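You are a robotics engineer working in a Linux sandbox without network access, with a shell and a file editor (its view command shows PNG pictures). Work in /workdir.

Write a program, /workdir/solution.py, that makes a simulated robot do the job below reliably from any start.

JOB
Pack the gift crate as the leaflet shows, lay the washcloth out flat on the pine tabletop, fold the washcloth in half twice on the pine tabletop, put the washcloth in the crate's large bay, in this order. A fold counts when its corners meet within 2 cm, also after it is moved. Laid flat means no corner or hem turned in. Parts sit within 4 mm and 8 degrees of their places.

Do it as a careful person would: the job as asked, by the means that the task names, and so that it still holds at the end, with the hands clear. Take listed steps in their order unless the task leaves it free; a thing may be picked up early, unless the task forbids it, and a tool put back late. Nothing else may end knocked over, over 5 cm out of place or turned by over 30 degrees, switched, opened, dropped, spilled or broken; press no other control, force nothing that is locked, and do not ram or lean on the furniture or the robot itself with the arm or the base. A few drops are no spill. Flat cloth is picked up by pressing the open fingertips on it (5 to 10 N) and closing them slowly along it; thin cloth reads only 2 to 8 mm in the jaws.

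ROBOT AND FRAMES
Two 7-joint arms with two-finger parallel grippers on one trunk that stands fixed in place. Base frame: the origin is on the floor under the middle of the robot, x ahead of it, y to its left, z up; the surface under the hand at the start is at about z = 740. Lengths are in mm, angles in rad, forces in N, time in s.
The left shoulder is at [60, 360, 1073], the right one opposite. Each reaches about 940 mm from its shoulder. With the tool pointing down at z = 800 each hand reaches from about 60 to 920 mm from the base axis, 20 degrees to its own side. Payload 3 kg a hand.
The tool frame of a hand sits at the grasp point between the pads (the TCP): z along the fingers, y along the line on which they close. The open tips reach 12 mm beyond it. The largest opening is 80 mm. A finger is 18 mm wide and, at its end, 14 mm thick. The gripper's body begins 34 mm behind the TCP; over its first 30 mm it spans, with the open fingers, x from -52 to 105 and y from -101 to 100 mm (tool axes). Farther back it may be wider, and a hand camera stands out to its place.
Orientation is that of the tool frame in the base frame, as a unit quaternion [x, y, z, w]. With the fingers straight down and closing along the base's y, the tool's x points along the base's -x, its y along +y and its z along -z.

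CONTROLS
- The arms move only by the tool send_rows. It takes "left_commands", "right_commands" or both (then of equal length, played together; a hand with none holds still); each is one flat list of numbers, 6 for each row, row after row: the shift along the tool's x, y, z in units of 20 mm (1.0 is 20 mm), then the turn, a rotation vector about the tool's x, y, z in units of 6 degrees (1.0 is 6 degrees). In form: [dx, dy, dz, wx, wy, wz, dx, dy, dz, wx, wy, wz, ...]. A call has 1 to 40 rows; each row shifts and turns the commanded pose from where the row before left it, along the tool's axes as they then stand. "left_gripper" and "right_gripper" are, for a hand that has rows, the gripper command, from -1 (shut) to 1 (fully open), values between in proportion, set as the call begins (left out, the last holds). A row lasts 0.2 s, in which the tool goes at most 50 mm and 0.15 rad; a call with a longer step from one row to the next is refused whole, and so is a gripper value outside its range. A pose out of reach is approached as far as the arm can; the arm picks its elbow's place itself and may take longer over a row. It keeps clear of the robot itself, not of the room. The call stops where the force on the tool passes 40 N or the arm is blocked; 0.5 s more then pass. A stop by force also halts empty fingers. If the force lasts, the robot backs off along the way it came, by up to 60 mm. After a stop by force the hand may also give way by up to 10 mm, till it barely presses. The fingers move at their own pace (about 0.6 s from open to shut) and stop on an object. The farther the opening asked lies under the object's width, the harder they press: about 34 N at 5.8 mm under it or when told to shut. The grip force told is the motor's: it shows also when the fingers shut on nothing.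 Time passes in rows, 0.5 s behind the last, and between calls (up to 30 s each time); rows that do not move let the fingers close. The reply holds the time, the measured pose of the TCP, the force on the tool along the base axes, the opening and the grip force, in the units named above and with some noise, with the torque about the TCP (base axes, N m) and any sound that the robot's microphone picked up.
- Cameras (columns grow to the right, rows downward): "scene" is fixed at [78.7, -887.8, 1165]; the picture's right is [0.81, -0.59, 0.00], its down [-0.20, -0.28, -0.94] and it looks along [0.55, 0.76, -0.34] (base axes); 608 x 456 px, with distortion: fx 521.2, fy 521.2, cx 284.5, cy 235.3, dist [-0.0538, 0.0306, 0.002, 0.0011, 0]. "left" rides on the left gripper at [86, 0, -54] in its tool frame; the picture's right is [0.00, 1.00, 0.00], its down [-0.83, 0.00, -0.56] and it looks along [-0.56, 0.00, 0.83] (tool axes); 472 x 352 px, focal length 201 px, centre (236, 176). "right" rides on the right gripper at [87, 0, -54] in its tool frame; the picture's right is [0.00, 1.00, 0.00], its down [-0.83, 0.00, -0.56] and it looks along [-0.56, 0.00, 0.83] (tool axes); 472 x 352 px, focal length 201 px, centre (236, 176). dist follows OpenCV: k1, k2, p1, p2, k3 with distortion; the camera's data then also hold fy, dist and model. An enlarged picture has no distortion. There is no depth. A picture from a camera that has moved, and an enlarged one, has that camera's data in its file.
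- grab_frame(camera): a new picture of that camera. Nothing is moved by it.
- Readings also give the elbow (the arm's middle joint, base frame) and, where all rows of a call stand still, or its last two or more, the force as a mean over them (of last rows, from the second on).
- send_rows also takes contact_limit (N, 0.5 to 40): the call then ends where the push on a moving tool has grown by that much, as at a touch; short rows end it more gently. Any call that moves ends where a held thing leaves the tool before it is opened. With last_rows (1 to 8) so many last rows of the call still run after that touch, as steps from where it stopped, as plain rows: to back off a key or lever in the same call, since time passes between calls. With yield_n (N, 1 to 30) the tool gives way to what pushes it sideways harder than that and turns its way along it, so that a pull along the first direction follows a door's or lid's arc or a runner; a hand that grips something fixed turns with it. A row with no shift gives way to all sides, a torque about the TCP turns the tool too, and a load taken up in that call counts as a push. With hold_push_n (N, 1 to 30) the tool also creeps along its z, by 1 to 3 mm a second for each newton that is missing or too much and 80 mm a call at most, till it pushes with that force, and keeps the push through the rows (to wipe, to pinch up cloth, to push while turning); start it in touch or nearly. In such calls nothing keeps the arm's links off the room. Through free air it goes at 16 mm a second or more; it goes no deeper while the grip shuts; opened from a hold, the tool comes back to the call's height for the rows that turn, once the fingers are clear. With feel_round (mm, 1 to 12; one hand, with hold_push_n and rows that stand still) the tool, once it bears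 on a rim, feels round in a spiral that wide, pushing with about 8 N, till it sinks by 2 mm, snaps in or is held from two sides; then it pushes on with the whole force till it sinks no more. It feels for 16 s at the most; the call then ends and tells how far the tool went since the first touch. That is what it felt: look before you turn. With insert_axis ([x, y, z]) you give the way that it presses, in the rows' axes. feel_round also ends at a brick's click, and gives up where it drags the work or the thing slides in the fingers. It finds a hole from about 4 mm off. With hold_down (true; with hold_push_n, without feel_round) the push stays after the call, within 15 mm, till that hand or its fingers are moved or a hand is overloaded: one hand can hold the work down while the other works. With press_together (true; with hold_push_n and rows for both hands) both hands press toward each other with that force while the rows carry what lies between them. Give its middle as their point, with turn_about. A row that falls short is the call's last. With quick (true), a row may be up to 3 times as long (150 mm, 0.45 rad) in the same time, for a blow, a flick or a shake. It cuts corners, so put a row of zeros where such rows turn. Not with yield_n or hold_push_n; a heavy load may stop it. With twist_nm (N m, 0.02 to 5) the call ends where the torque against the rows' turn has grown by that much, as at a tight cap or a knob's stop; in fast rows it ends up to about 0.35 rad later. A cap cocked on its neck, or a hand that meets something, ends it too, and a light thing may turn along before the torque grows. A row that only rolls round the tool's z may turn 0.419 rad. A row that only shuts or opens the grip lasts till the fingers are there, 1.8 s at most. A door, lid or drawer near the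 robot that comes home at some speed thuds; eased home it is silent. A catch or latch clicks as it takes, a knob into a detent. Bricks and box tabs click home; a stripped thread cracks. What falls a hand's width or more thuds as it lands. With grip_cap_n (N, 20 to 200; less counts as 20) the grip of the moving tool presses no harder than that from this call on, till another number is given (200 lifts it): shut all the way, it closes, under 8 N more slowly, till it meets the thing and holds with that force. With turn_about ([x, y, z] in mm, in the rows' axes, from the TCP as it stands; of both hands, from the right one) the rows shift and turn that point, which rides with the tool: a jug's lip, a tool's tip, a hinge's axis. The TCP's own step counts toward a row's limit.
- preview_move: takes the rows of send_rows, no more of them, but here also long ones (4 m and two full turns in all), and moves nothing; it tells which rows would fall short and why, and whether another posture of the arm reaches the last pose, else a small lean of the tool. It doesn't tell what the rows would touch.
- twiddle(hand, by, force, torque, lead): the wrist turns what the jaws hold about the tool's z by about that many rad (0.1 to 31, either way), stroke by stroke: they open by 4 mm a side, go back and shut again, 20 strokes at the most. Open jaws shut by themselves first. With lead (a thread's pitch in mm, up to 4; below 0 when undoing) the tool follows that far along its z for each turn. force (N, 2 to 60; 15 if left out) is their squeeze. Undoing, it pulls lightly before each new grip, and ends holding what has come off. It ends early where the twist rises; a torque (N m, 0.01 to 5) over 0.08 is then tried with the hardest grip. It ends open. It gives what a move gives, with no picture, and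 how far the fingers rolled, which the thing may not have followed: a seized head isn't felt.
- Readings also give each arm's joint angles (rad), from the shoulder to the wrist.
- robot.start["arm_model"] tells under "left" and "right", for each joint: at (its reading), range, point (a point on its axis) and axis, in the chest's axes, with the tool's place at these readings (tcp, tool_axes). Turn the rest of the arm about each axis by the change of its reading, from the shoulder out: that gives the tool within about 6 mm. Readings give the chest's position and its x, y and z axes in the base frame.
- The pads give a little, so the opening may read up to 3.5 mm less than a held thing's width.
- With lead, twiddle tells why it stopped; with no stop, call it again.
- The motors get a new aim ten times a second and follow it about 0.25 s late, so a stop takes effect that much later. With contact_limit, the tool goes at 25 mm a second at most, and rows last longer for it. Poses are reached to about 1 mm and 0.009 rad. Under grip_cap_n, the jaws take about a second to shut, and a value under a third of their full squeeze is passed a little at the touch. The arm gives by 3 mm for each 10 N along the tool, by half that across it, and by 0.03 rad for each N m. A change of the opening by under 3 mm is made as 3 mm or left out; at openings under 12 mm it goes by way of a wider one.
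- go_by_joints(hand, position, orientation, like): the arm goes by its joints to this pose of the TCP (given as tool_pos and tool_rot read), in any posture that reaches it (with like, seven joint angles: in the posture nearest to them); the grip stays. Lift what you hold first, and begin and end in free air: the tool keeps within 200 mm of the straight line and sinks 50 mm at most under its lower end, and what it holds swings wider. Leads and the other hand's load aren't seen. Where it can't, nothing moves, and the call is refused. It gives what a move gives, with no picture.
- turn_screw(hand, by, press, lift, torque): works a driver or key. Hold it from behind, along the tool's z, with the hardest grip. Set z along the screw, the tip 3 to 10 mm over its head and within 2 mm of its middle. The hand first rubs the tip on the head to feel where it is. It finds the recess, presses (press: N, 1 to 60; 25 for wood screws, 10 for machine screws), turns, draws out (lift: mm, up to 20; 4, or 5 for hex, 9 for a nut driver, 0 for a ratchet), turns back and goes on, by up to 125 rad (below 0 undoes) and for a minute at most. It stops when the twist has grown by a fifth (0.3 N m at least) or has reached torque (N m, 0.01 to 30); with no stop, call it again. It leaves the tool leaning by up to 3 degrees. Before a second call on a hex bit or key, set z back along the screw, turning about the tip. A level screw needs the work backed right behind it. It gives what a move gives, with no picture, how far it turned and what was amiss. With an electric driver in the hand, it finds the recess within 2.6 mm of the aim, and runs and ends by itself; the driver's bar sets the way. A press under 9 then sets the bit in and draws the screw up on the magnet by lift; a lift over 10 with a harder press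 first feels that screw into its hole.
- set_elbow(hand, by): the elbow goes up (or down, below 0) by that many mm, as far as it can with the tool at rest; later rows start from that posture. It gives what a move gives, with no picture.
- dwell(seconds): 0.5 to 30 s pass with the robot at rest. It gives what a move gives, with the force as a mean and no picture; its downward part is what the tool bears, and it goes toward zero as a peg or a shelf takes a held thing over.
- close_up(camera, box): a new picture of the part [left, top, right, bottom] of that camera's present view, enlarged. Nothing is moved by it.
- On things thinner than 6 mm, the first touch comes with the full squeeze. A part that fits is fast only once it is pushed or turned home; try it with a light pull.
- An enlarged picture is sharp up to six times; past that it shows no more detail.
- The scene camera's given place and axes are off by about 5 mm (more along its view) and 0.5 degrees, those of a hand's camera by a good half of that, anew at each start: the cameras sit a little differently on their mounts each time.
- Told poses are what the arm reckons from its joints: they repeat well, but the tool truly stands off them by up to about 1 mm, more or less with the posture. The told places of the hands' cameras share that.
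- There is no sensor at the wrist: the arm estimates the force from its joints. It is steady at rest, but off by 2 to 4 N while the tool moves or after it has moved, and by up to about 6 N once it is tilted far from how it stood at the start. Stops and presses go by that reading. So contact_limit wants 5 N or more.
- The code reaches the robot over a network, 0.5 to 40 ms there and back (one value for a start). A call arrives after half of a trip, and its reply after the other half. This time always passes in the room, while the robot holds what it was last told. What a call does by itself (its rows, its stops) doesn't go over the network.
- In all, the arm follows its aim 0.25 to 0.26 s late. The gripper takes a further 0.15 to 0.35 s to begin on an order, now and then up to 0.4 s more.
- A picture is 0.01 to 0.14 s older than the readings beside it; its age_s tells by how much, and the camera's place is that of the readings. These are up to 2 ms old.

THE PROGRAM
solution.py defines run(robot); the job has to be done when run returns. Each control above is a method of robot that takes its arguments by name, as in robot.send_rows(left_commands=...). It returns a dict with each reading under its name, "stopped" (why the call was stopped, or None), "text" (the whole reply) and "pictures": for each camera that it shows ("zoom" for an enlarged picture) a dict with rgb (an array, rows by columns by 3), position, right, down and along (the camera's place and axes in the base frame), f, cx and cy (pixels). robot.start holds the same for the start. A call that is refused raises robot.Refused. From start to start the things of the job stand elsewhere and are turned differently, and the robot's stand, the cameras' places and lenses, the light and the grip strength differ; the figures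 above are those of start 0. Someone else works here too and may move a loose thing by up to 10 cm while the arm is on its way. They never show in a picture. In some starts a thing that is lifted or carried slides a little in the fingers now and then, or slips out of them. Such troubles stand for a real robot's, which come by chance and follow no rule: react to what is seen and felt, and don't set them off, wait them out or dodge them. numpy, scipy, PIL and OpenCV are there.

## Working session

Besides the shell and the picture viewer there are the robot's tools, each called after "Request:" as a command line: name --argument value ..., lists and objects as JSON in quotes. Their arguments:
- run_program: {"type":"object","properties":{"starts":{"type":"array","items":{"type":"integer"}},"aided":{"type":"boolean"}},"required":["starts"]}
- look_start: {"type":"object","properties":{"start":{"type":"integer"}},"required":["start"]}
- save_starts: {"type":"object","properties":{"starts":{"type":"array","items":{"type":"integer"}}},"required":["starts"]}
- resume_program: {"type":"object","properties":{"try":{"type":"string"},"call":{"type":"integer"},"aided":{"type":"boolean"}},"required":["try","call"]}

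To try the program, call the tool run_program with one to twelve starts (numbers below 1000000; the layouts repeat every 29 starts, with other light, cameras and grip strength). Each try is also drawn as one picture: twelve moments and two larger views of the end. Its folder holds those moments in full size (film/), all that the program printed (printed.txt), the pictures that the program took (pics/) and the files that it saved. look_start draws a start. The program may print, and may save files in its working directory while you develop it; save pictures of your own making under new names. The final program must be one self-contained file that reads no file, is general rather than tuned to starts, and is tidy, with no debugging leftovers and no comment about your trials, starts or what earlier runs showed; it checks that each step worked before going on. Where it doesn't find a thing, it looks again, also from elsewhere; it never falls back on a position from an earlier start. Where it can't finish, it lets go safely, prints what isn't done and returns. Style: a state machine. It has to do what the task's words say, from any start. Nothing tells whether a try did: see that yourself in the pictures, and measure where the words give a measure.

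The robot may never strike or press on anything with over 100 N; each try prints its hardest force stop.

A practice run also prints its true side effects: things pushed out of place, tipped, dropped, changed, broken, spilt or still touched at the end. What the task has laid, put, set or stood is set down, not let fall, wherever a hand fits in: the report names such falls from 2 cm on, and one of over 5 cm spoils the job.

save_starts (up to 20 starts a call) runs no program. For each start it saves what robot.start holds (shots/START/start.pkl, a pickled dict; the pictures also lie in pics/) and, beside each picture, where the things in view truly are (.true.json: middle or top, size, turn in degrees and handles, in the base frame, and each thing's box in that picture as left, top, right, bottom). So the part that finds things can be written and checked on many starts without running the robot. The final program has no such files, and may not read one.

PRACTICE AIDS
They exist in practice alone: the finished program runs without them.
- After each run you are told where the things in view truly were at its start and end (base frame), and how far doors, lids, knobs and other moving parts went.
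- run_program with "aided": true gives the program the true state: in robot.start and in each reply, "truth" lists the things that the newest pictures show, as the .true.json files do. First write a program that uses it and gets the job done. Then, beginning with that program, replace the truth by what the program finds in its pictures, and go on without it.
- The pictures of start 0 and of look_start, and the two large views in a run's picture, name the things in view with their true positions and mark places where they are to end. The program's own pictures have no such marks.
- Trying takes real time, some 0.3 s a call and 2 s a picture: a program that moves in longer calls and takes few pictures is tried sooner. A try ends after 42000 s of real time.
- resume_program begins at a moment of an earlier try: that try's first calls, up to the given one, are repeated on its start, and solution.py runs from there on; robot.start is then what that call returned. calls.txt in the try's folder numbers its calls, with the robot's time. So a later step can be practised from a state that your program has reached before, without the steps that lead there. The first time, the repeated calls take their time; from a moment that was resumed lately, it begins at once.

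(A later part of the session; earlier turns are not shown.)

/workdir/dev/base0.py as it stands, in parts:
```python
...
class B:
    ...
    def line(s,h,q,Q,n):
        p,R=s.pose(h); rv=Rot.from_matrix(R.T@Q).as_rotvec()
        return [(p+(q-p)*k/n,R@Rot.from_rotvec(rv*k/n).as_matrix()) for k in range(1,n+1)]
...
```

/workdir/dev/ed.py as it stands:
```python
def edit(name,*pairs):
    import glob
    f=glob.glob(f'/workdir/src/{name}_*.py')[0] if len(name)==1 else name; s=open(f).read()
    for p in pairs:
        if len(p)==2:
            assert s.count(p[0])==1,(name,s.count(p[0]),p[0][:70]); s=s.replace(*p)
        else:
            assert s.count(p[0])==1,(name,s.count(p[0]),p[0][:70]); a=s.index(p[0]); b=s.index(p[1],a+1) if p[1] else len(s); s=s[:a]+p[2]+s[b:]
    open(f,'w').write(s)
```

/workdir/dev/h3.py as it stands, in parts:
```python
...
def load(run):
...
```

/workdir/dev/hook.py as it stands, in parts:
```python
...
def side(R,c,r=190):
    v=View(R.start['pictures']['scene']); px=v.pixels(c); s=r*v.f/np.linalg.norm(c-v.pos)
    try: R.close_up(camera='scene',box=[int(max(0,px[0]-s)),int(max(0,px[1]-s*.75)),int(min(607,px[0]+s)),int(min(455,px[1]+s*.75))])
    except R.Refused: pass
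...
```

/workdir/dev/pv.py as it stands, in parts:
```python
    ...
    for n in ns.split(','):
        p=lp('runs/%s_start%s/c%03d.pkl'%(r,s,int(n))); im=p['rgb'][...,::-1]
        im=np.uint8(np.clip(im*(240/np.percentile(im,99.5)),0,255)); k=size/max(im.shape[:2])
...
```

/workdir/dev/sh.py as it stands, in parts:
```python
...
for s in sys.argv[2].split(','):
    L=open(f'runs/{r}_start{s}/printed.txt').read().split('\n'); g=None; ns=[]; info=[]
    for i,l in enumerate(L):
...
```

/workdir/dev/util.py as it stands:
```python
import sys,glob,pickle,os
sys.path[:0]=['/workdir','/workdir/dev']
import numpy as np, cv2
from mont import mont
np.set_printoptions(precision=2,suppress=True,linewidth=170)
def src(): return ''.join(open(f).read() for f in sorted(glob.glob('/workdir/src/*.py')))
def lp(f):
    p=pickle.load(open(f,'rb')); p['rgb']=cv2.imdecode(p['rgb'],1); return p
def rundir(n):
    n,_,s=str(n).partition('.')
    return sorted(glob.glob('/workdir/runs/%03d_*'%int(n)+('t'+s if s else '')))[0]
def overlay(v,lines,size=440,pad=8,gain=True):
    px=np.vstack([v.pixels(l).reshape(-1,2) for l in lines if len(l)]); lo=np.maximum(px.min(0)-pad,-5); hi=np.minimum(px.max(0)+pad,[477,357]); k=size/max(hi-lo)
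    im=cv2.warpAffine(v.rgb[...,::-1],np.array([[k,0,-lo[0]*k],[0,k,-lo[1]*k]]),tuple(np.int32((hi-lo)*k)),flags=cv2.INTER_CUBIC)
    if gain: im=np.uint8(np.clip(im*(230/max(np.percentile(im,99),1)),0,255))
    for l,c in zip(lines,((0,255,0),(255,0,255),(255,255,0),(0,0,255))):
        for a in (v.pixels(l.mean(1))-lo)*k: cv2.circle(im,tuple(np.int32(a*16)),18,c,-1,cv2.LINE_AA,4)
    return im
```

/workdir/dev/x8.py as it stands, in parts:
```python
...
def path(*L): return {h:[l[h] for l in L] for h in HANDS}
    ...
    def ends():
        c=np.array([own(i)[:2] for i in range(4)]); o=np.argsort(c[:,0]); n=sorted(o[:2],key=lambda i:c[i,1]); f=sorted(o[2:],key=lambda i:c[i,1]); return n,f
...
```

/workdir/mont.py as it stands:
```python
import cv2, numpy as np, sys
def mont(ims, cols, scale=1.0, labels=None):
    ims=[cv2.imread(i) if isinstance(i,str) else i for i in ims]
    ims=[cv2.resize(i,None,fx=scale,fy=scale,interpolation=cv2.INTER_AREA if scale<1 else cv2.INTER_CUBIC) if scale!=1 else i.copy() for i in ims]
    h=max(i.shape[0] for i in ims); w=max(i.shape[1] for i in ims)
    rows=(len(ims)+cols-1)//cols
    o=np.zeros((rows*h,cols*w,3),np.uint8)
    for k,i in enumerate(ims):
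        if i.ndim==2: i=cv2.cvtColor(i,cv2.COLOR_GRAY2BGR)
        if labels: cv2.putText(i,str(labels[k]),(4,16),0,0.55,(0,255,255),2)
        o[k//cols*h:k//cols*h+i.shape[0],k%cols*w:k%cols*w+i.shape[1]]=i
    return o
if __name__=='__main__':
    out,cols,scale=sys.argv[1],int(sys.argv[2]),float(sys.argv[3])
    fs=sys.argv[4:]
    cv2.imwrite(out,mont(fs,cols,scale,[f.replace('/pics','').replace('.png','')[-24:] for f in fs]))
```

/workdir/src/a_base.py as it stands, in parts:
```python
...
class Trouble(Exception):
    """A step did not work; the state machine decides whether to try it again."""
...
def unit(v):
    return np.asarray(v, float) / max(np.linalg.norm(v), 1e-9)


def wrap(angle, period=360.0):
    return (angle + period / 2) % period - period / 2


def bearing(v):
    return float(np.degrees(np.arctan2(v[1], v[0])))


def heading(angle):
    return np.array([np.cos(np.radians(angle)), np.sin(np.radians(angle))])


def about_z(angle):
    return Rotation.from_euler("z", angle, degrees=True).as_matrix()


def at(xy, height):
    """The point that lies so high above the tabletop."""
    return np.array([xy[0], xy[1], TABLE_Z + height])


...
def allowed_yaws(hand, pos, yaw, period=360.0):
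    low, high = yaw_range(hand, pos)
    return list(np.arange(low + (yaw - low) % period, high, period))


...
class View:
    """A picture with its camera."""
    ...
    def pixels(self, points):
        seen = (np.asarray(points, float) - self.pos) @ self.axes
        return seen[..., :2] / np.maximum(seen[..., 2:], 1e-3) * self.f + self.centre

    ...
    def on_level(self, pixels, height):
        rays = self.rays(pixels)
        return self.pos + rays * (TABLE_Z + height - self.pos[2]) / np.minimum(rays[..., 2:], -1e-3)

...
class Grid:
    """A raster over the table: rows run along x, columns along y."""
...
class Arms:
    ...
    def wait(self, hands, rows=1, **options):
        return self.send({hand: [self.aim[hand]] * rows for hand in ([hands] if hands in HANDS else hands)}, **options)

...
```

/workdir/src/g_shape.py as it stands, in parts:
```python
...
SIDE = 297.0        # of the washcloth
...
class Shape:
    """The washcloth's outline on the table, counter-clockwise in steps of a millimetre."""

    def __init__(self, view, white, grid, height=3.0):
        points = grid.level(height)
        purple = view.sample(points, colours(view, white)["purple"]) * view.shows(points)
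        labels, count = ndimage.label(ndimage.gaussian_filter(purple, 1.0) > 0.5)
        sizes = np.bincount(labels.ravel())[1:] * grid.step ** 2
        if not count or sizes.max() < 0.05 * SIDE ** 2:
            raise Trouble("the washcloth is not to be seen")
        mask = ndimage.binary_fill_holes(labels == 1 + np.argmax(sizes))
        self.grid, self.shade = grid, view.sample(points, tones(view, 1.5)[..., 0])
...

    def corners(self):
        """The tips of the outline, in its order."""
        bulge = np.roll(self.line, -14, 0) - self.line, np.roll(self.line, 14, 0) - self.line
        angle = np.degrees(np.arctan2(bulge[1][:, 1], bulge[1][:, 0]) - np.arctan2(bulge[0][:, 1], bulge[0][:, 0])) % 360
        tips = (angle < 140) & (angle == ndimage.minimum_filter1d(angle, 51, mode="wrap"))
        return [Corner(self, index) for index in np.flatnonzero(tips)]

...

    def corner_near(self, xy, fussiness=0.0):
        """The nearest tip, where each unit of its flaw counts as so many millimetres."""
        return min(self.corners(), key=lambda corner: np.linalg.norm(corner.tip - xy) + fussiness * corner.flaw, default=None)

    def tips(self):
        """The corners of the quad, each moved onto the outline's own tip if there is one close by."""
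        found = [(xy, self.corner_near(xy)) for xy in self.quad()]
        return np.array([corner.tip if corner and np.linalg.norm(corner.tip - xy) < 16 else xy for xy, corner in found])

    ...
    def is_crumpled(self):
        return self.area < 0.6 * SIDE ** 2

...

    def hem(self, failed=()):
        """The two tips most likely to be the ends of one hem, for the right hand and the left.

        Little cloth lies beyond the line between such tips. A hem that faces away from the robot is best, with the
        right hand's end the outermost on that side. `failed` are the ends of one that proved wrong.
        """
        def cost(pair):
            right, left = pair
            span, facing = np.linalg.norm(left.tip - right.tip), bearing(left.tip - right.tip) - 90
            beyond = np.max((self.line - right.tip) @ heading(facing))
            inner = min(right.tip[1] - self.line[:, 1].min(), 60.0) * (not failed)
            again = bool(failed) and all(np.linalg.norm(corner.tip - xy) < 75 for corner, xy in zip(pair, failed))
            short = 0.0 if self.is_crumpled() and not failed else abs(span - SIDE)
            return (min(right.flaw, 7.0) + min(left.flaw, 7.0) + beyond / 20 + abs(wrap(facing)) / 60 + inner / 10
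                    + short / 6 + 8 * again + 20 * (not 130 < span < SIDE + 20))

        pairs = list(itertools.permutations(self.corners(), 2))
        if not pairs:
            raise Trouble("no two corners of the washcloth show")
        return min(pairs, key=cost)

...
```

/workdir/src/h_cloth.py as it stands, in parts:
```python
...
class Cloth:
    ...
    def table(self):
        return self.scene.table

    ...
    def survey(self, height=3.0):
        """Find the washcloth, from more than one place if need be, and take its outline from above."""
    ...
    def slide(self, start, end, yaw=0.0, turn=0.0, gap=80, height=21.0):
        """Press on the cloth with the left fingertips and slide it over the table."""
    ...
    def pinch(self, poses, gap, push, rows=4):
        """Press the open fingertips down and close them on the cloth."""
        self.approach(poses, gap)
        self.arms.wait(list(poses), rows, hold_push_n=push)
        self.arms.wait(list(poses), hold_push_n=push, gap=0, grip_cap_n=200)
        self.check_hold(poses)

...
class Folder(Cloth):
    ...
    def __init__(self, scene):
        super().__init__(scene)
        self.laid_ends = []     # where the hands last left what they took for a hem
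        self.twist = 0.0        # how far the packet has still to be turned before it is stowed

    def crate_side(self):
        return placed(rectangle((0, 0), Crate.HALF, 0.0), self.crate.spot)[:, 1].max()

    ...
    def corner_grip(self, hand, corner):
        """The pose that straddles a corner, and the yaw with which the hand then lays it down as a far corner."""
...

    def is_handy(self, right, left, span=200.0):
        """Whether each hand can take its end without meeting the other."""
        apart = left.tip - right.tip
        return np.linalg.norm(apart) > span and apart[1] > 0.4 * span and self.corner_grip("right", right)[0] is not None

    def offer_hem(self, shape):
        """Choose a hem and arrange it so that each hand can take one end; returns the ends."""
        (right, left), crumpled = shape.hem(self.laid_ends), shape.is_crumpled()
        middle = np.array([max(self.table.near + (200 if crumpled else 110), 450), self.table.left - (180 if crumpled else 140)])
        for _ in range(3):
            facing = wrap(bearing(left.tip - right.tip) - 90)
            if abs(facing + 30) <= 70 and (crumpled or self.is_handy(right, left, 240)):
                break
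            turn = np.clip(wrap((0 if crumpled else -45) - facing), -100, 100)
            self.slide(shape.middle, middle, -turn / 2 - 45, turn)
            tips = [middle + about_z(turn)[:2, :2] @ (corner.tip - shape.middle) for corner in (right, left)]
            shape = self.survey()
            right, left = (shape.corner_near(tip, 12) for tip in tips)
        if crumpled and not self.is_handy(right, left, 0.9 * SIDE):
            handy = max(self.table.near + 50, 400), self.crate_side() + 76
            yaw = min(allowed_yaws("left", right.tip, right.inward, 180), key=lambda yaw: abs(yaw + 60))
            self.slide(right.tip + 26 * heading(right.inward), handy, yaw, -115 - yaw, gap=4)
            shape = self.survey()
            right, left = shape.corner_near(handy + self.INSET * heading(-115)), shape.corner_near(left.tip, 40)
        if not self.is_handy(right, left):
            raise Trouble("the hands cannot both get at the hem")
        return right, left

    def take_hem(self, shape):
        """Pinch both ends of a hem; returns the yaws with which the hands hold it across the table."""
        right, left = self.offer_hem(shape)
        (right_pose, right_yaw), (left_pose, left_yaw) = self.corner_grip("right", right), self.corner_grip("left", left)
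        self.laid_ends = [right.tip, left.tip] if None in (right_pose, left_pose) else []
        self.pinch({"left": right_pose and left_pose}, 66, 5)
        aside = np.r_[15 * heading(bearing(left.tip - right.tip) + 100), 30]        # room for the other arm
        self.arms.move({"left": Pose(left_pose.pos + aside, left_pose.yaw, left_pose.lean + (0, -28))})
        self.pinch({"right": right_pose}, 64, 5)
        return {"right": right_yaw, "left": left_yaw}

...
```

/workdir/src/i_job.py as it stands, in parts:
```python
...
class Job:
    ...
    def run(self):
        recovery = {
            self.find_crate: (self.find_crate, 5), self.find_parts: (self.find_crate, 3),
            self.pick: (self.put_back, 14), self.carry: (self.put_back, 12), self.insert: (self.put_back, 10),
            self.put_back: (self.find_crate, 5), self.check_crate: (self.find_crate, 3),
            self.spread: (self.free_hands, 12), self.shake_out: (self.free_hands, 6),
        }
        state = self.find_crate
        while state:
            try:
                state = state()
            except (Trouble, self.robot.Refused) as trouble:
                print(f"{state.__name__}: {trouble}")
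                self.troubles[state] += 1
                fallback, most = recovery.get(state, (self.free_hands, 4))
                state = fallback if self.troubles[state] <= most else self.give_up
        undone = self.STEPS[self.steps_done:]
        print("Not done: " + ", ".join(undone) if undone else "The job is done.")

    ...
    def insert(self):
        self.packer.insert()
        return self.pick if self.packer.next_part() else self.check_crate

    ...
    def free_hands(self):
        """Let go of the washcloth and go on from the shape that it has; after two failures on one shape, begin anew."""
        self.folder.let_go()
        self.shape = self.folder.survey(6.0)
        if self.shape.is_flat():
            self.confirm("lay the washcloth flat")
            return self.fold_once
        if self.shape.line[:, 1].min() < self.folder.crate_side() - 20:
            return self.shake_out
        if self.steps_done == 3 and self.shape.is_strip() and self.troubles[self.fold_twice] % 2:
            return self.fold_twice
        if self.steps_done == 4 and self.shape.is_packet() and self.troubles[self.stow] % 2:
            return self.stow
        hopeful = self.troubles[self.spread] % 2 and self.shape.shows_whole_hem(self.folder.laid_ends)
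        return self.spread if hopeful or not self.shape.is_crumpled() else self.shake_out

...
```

View /workdir/tmp/a.png

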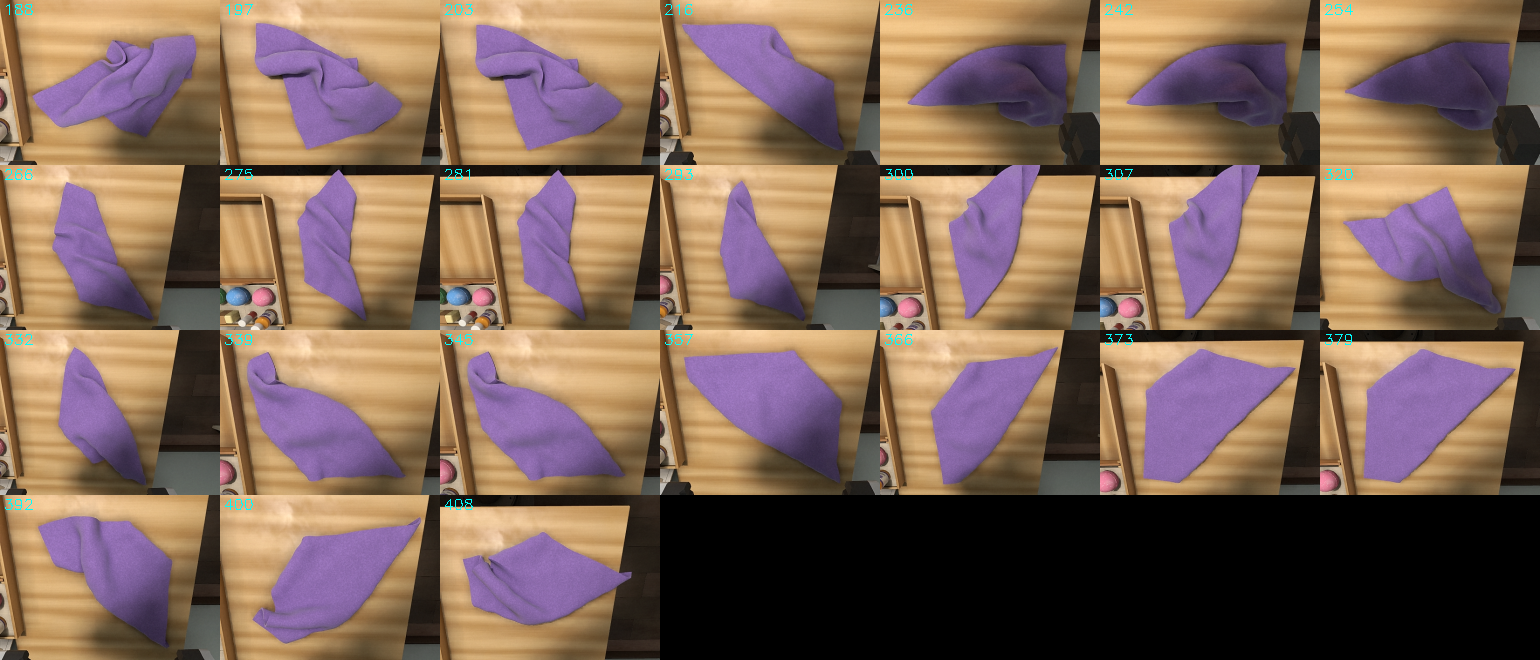

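```bash
cd /workdir; cat > /tmp/e1.py <<'E'
import sys; sys.path.insert(0,'dev')
from ed import edit
edit('g',
('''    def corners(self):''','''    def corners(self, bluntest=140.0):'''),
('''(angle < 140) &''','''(angle < bluntest) &'''),
('''    def corner_near(self, xy, fussiness=0.0):''','''    def tips''','''    def corner_near(self, xy, fussiness=0.0, bluntest=140.0):
        """The nearest tip, where each unit of its flaw counts as so many millimetres."""
        return min(self.corners(bluntest), default=None,
                   key=lambda corner: np.linalg.norm(corner.tip - xy) + fussiness * corner.flaw)

'''),
('''    def hem(self, failed=()):''',None,'''    def best_pair(self, cost, bluntest=140.0):
        """The two tips for the right hand and the left that cost least. Little cloth should lie beyond their line."""
        def total(pair):
            right, left = pair
            span, facing = np.linalg.norm(left.tip - right.tip), bearing(left.tip - right.tip) - 90
            beyond = np.max((self.line - right.tip) @ heading(facing))
            return cost(right, left, span) + min(right.flaw, 7.0) + min(left.flaw, 7.0) + beyond / 20 + abs(wrap(facing)) / 60

        pairs = list(itertools.permutations(self.corners(bluntest), 2))
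        if not pairs:
            raise Trouble("no two corners of the washcloth show")
        return min(pairs, key=total)

    def slack_hem(self):
        """The likeliest ends of one hem in a heap, best with the right hand's end the outermost on that side."""
        return self.best_pair(lambda right, left, span: min(right.tip[1] - self.line[:, 1].min(), 60.0) / 10
                              + 20 * (not 130 < span < SIDE + 20))

    def taut_hem(self, failed):
        """Two tips about a hem's length apart, other than the `failed` ones. Even a crease's end brings more out."""
        def cost(right, left, span):
            again = bool(failed) and all(np.linalg.norm(corner.tip - xy) < 75 for corner, xy in zip((right, left), failed))
            return max((SIDE - span) / 6, (span - SIDE) / 12) + 8 * again + 20 * (span > SIDE + 50)

        return self.best_pair(cost, self.CREASE_END)

    def shows_whole_hem(self, failed):
        right, left = self.taut_hem(failed)
        return abs(np.linalg.norm(left.tip - right.tip) - SIDE) < 30 and self.area > 0.42 * SIDE ** 2
'''),
('''in steps of a millimetre."""
''','''in steps of a millimetre."""
    CREASE_END = 156.0      # the bluntest angle that a crease makes with a hem
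'''),
)
edit('h',
('''        self.laid_ends = []     # where the hands last left what they took for a hem''',
 '''        self.laid_ends = None   # where the hands last left what they took for a hem; None while it lies in a heap'''),
('''apart[1] > 0.4 * span and''','''apart[1] > span - 165 and'''),
('''        (right, left), crumpled = shape.hem(self.laid_ends), shape.is_crumpled()
''','''        heap, crumpled = self.laid_ends is None, shape.is_crumpled()
        right, left = shape.slack_hem() if heap else shape.taut_hem(self.laid_ends)
        fussiness, bluntest = (40.0, 140.0) if heap else (6.0, Shape.CREASE_END)
'''),
('''(shape.corner_near(tip, 12) for tip in tips)''','''(shape.corner_near(tip, fussiness / 3, bluntest) for tip in tips)'''),
('''            right, left = shape.corner_near(handy + self.INSET * heading(-115)), shape.corner_near(left.tip, 40)
''','''            right = shape.corner_near(handy + self.INSET * heading(-115), 0.0, bluntest)
            left = shape.corner_near(left.tip, fussiness, bluntest)
'''),
('''        self.laid_ends = [right.tip, left.tip] if None in (right_pose, left_pose) else []
''','''        if left_pose is None:
            self.laid_ends = [right.tip, left.tip]
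'''),
('''{"left": right_pose and left_pose}''','''{"left": left_pose}'''),
)
edit('i',
('''self.shape.shows_whole_hem(self.folder.laid_ends)''','''self.shape.shows_whole_hem(self.folder.laid_ends)'''),
('self.spread: (self.free_hands, 12)','self.spread: (self.free_hands, 16)'))
E
python3 /tmp/e1.py; cat > dev/j1.py <<'E'
import sys,re,json; sys.path.insert(0,'dev')
from util import *
exec(src())
def pic(r,s,n):
    d=f'runs/{r}_start{s}/'
    if r=='022': return lp(d+'c%03d.pkl'%n)
    p=json.load(open(d+'pics/%03d_zoom.json'%n)); p['rgb']=cv2.imread(d+'pics/%03d_zoom.png'%n)[...,::-1].copy(); return p
ims=[]
for r,s,ns in (('023',204,(197,216,242,266,293,320,332,357,392)),('022',124,(156,181,226,258)),('022',122,(86,260)),('022',73,(129,177,188,220,253)),('022',112,(139,178,211,242,281))):
    for n in ns:
        v=View(pic(r,s,n)); c=v.on_level(np.array([236,176.]),0)[:2]; sh=Shape(v,np.zeros(3),Grid(c-260,c+260,1.0))
        a,b=sh.taut_hem([]); im=np.uint8(np.clip(v.rgb[...,::-1]*(240/np.percentile(v.rgb,99.5)),0,255)).copy(); P=lambda k:tuple(np.int32(v.pixels(at(k.tip,3))))
        for k in sh.corners(156): cv2.circle(im,P(k),5,(255,255,255),-1)
        cv2.circle(im,P(a),9,(0,0,255),-1); cv2.circle(im,P(b),9,(0,255,0),-1)
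        cv2.putText(im,'%d:%d s%.0f y%.0f'%(s,n,np.linalg.norm(a.tip-b.tip),b.tip[1]-a.tip[1]),(3,28),0,1,(255,255,0),2); ims.append(cv2.resize(im,(220,165),interpolation=cv2.INTER_AREA))
ims+=[ims[0]*0]*(-len(ims)%7); cv2.imwrite('tmp/a.png',np.vstack([np.hstack(ims[i:i+7]) for i in range(0,len(ims),7)]))
E
python3 dev/j1.py
```

```text
(no output)
```

View /workdir/tmp/a.png

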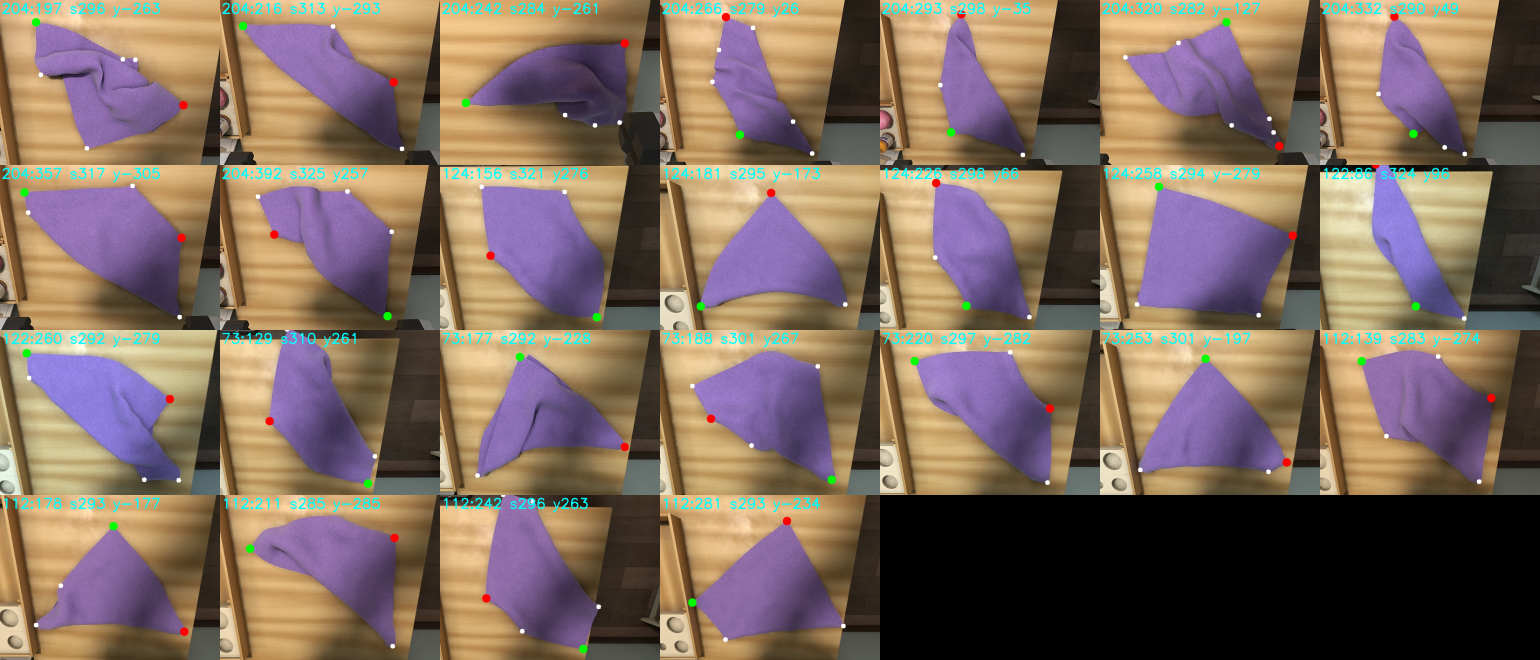

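```bash
cd /workdir; cat > /tmp/e1.py <<'E'
import sys; sys.path.insert(0,'dev')
from ed import edit
edit('g',
('''    def shows_whole_hem''','''    def pair_near(self, places):
        """The two tips that lie about at these places, and about as far apart."""
        def cost(right, left, span):
            return (np.linalg.norm([right.tip, left.tip] - places, axis=1).sum() / 25
                    + abs(span - np.linalg.norm(places[1] - places[0])) / 12)

        return self.best_pair(cost, self.CREASE_END)

    def shows_whole_hem'''),
('''    def corner_near(self, xy, fussiness=0.0, bluntest=140.0):''','''    def tips''','''    def corner_near(self, xy, fussiness=0.0):
        """The nearest tip, where each unit of its flaw counts as so many millimetres."""
        return min(self.corners(), key=lambda corner: np.linalg.norm(corner.tip - xy) + fussiness * corner.flaw, default=None)

'''))
edit('h',
('''    def is_handy(self''','''    def take_hem''','''    def is_handy(self, right, left, span, abreast):
        """Whether the ends lie so far apart, and so far abreast, and the right hand reaches its own."""
        apart = left.tip - right.tip
        return np.linalg.norm(apart) > span and apart[1] > abreast and self.corner_grip("right", right)[0] is not None

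    def offer_hem(self, shape):
        """Choose a hem and arrange it so that each hand can take one end; returns the ends."""
        heap, crumpled = self.laid_ends is None, shape.is_crumpled()
        right, left = shape.slack_hem() if heap else shape.taut_hem(self.laid_ends)
        ahead, aside, best_facing = (200, 180, -20) if crumpled else (110, 140, -45)
        middle = np.array([max(self.table.near + ahead, 450), self.table.left - aside])
        for _ in range(4):
            facing = wrap(bearing(left.tip - right.tip) - 90)
            if abs(facing + 30) <= 70 and (crumpled or self.is_handy(right, left, 240, 90)):
                break
            turn = np.clip(wrap(best_facing - facing), -100, 100)
            self.slide(shape.middle, middle, -turn / 2 - 45, turn)
            places = middle + ([right.tip, left.tip] - shape.middle) @ about_z(turn)[:2, :2].T
            shape = self.survey()
            right, left = shape.pair_near(places)
        if crumpled and not self.is_handy(right, left, 0.9 * SIDE, 110):
            handy = np.array([max(self.table.near + 50, 400), self.crate_side() + 76])
            yaw = min(allowed_yaws("left", right.tip, right.inward, 180), key=lambda yaw: abs(yaw + 60))
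            self.slide(right.tip + 26 * heading(right.inward), handy, yaw, -115 - yaw, gap=4)
            shape, tip = self.survey(), handy + self.INSET * heading(-115)
            if heap:
                right, left = shape.corner_near(tip), shape.corner_near(left.tip, 40)
            else:
                right, left = shape.pair_near(np.array([tip, tip + SIDE * unit(left.tip - tip)]))
        if not self.is_handy(right, left, 200, 30):
            raise Trouble("the hands cannot both get at the hem")
        return right, left

'''),
('''        self.arms.wait(list(poses), hold_push_n=push, gap=0, grip_cap_n=200)
''','''        if self.arms.wait(list(poses), hold_push_n=push, gap=0, grip_cap_n=200):
            self.arms.wait(list(poses), gap=0)      # a stop halts the fingers halfway
'''))
edit('i',
('''        hopeful = self.troubles[self.spread] % 2 and self.shape.shows_whole_hem(self.folder.laid_ends)
''','''        laid_ends = self.folder.laid_ends
        hopeful = self.troubles[self.spread] % 2 and (laid_ends is None or self.shape.shows_whole_hem(laid_ends))
'''))
E
python3 /tmp/e1.py; python3 dev/dry.py 1; grep -A3 'held thing left' runs/00[5-9]_*/printed.txt runs/01[0-7]_*/printed.txt | grep -E 'STOP stopped|~ ' | sed 's/runs.//; s/.printed.txt//; s/  */ /g; s/the held thing left.*//; s/F\[[^]]*\]//' | cut -c1-150 | head -50; cat src/b_see.py | sed -n 1,125p
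```

```text
1 [598.5 -60. ] The job is done.
   t327 cpu11 l[427 -82 796] l[  0 -44] -55
005_start0: #19 t42.1 L[14] [639.7,194.1,821.5] y-23.4 l[-0.0,-0.2]  g0.0 R[14] [409.5,112.3,822.4] y31.2 l[-0.2,-0.1] F[-0.5,1.8,-0.8] g4.2 STOP stop
006_start0: #19 t43.1 L[17] [640.6,206.5,829.7] y-14.9 l[-0.3,0.0]  g0.0 R[17] [436.2,111.6,831.3] y34.2 l[-0.2,-0.1] F[-0.1,1.1,-1.8] g6.0 STOP stopp
006_start2: #19 t38.8 L[14] [669.9,322.5,925.4] y36.0 l[-0.1,-0.1]  g0.0 R[14] [564.1,146.2,924.1] y36.6 l[-0.3,-0.1] F[-1.4,1.0,-1.3] g3.5 STOP stopp
006_start3: #19 t39.3 L[14] [589.5,276.0,832.3] y2.5 l[-0.0,0.1]  g0.0 R[14] [434.6,110.9,833.0] y44.5 l[-0.2,-0.3] F[-0.8,-0.5,0.3] g5.0 STOP stopped
006_start6: #19 t34.0 L[14] [649.5,250.7,831.8] y8.7 l[-0.1,-0.1]  g0.0 R[14] [501.2,89.0,831.6] y12.5 l[-0.1,-0.2] F[-4.5,-0.9,-0.2] g3.2 STOP stoppe
007_start0: #7 t12.3 L[7] [688.3,293.6,812.8] y-145.4 l[0.1,0.1]  g0.0 STOP stopped in row 3 (left hand): 
007_start0: #27 t49.0 L[7] [715.7,263.1,810.0] y-154.3 l[-0.1,-0.1]  g0.0 STOP stopped in row 3 (left hand): 
007_start12: #7 t14.9 L[7] [578.4,302.1,805.8] y-169.4 l[-0.2,-0.0]  g0.0 STOP stopped in row 3 (left hand): 
007_start18: #7 t14.1 L[7] [646.3,299.2,812.1] y-139.1 l[-0.3,0.0]  g0.0 STOP stopped in row 3 (left hand): 
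007_start32: #17 t30.0 L[7] [643.8,177.7,812.9] y17.6 l[0.0,-0.2]  g0.0 STOP stopped in row 3 (left hand): 
007_start41: #27 t49.3 L[1] [607.2,256.2,761.8] y-193.3 l[0.2,-0.0]  g13.5 hold_push_n=7 grip_cap_n=200 STOP stopped in row 1 (left hand): 
008_start3: #17 t41.8 L[18] [573.6,288.4,905.3] y-153.4 l[-0.0,0.1]  g0.0 R[18] [451.2,105.8,905.6] y48.9 l[-0.1,-0.4] F[-0.2,-1.2,-1.1] g4.8 STOP sto
009_start21: #32 t70.8 L[1] [552.6,372.8,756.6] y-73.3 l[-0.0,0.3]  g0.0 R[1] [588.1,147.0,759.4] y106.6 l[0.4,0.4] F[1.5,-1.1,2.1] g4.2 hold_push_n=5
013_start58: #43 t61.0 R[14] [638.2,-341.1,801.8] y34.6 l[-16.3,-11.5]  g0.0 STOP stopped in row 1 (right hand): 
013_start58: #55 t76.0 R[14] [602.1,-277.9,836.3] y26.5 l[-17.2,-8.7]  g0.0 STOP stopped in row 5 (right hand): 
013_start58- ~ guest soap [594, -312, 760] y-120 t0
013_start58: #125 t173.2 R[12] [549.7,-286.0,853.1] y194.8 l[9.9,2.3]  g6.2 STOP stopped in row 4 (right hand): 
013_start58- ~ gift ball [503, -279, 763] y54 t117
013_start58- ~ gift ball [503, -278, 762] y52 t114


# ---------------------------------------------------------------- seeing edges

def strokes(corners, length=4.0, closed=False, trim=0.0):
    """A line through the corners, cut into short strokes (n x 2 x 3); `trim` is left out at each corner."""
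    corners = np.asarray(corners, float)
    cut = []
    for a, b in itertools.pairwise(np.vstack([corners, corners[:1]]) if closed else corners):
        a, b = a + unit(b - a) * trim, b - unit(b - a) * trim
        cut += itertools.pairwise(np.linspace(a, b, int(np.linalg.norm(b - a) / length + 1.99)))
    return np.array(cut)


def ring(xy, radius, height, count=28, start=0.0, sweep=360.0):
    """Strokes along a level circle, counter-clockwise."""
    radius /= np.cos(np.radians(sweep / count / 2))
    points = np.r_[xy, height] + radius * np.pad(heading(start + np.linspace(0, sweep, count + 1)).T, ((0, 0), (0, 1)))
    return np.stack([points[:-1], points[1:]], 1)


def rectangle(xy, half, height):
    """The corners of a level rectangle, counter-clockwise."""
    return np.c_[np.add(xy, np.multiply(half, [(1, 1), (-1, 1), (-1, -1), (1, -1)])), [height] * 4]


def placed(points, spot):
    """Points of a thing's own frame, with the thing at the spot (x, y, yaw, height of its foot)."""
    return np.asarray(points, float) @ about_z(spot[2]).T + at(spot, spot[3])


def own_frame(points, spot):
    return (np.asarray(points, float) - at(spot, spot[3])) @ about_z(spot[2])


class Edges:
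    """Where a picture shows an edge near each stroke of an outline.

    In an image of one channel the edge has to rise to the stroke's right; in one of several any change counts.
    """
    CONTRAST = 0.025

    def __init__(self, view, image, outline, reach):
        self.view = view
        ends = view.pixels(outline)
        along = ends[:, 1] - ends[:, 0]
        self.normal = along[:, ::-1] * [-1, 1] / np.maximum(np.linalg.norm(along, axis=1, keepdims=True), 1e-6)
        self.scale = (outline.mean(1) - view.pos) @ view.axes[:, 2] / view.f
        blur = max(0.3, 0.7 * np.median(self.scale))
        step = blur / 2
        offsets = np.arange(-np.ceil(reach / step) - 5, np.ceil(reach / step) + 6) * step
        across = self.normal[:, None] * (offsets / self.scale[:, None])[..., None]
        profile = np.mean([view.read(image, (ends[:, 0] + along * share)[:, None] + across)
                           for share in (0.1, 0.3, 0.5, 0.7, 0.9)], 0)
        slope = ndimage.gaussian_filter1d(profile, 2.0, axis=1, order=1) / step
        slope = np.linalg.norm(slope, axis=2) if slope.ndim == 3 else slope
        peaks = (slope[:, 5:-5] >= slope[:, 4:-6]) & (slope[:, 5:-5] > slope[:, 6:-4]) & (slope[:, 5:-5] > 0)
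        best = 5 + np.argmax(slope[:, 5:-5] * peaks * (1 - 0.4 * (offsets[5:-5] / reach) ** 2), 1)
        before, peak, after = (slope[np.arange(len(best)), best + k] for k in (-1, 0, 1))
        shift = offsets[best] + step * np.clip((after - before) / (2 * np.maximum(2 * peak - before - after, 1e-9)), -1, 1)
        self.pixels = ends.mean(1) + self.normal * (shift / self.scale)[:, None]
        self.open = view.shows(outline.mean(1), 3.0)
        self.strength = np.where(peaks.any(1) & self.open, peak, 0.0)
        self.distinct = self.strength * blur > self.CONTRAST * (1.0 if image.ndim == 3 else profile.mean(1))
        self.weight = np.minimum(1.0, self.strength / (np.percentile(self.strength[self.open], 70) + 1e-9)
                                 ) if self.open.any() else self.strength

    def misses(self, outline):
        """How far (mm) each stroke lies from its edge."""
        return np.sum((self.view.pixels(outline.mean(1)) - self.pixels) * self.normal, 1) * self.scale

    def hits(self, outline, within):
        return (np.abs(self.misses(outline)) < within) & self.distinct


def fit_outline(sights, place, guess, reaches, leeway):
    """Lay outlines on the edges in pictures.

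    Each sight is (view, image, outline); place(parameters, view, outline) puts the outline in the base frame, and
    `leeway` is how far each parameter may stray. Returns them and the share of strokes that found their edge.
    """
    found = guess = np.array(guess, float)
    sights = [sight for sight in sights if len(sight[2]) >= 8]
    if not sights:
        return found, 0.0
    for reach in reaches:
        edges = [(Edges(view, image, place(found, view, own), reach), own) for view, image, own in sights]

        def misfit(trial):
            misses = np.concatenate([e.misses(place(trial, e.view, own)) for e, own in edges]) / (reach / 4)
            damped = np.sign(misses) * np.sqrt(np.log1p(misses ** 2)) * np.concatenate([e.weight for e, _ in edges])
            return np.r_[damped, (trial - guess) / leeway]

        found = least_squares(misfit, found, x_scale=leeway, max_nfev=15).x
    hits = sum(e.hits(place(found, e.view, own), reaches[-1] / 2).sum() for e, own in edges)
    return found, hits / max(sum(e.open.sum() for e, _ in edges), 12)


def fit_spot(sights, spot, reaches, leeway):
    """Like fit_outline, for a thing that stands level."""
    found, share = fit_outline(sights, lambda trial, view, own: placed(own, np.r_[trial, spot[3]]),
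                               spot[:3], reaches, leeway)
    return np.r_[found, spot[3]], share


# ---------------------------------------------------------------- seeing colours and shapes

def brightness(view):
    return view.rgb.astype(np.float32).mean(2)


def tones(view, blur=0.5):
    """Per pixel: lightness, redness and blueness as logarithms; the last two hardly change in shadow."""
    red, green, blue = np.moveaxis(np.log(cv2.GaussianBlur(view.rgb.astype(np.float32), (0, 0), blur) + 6), -1, 0)
    return np.dstack([0.6 * green, 2 * (red - green), blue - green])


def ramp(values, low, high):
    return np.clip((values - low) / (high - low), 0, 1).astype(np.float32)


def colours(view, white):
    """How well each pixel matches each colour of the job, from 0 to 1; `white` is the camera's tone for white."""
    _, redness, blueness = np.moveaxis(tones(view, 1.0) - white, -1, 0)
    rosy = redness / 2 + 0.55 * blueness        # zero for white and for pine of any shade
```

```bash
cd /workdir && ls && cat build.sh && wc -l src/*
```

```text
build.sh
dev
mont.py
pics
runs
shots
show.py
solution.py
src
start0
tmp
tr.py
#!/bin/bash
# dev build: build.sh [variant file]; final: build.sh final
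cd /workdir
if [ "$1" = final ]; then cat src/*.py > solution.py; else cat src/*.py dev/trace.py dev/hook.py $1 > solution.py; fi
python3 -c "import solution" && wc -l solution.py
   319 src/a_base.py
   191 src/b_see.py
   364 src/c_things.py
    78 src/d_plan.py
   166 src/e_scene.py
   168 src/f_pack.py
   144 src/g_shape.py
   387 src/h_cloth.py
   144 src/i_job.py
  1961 total
```

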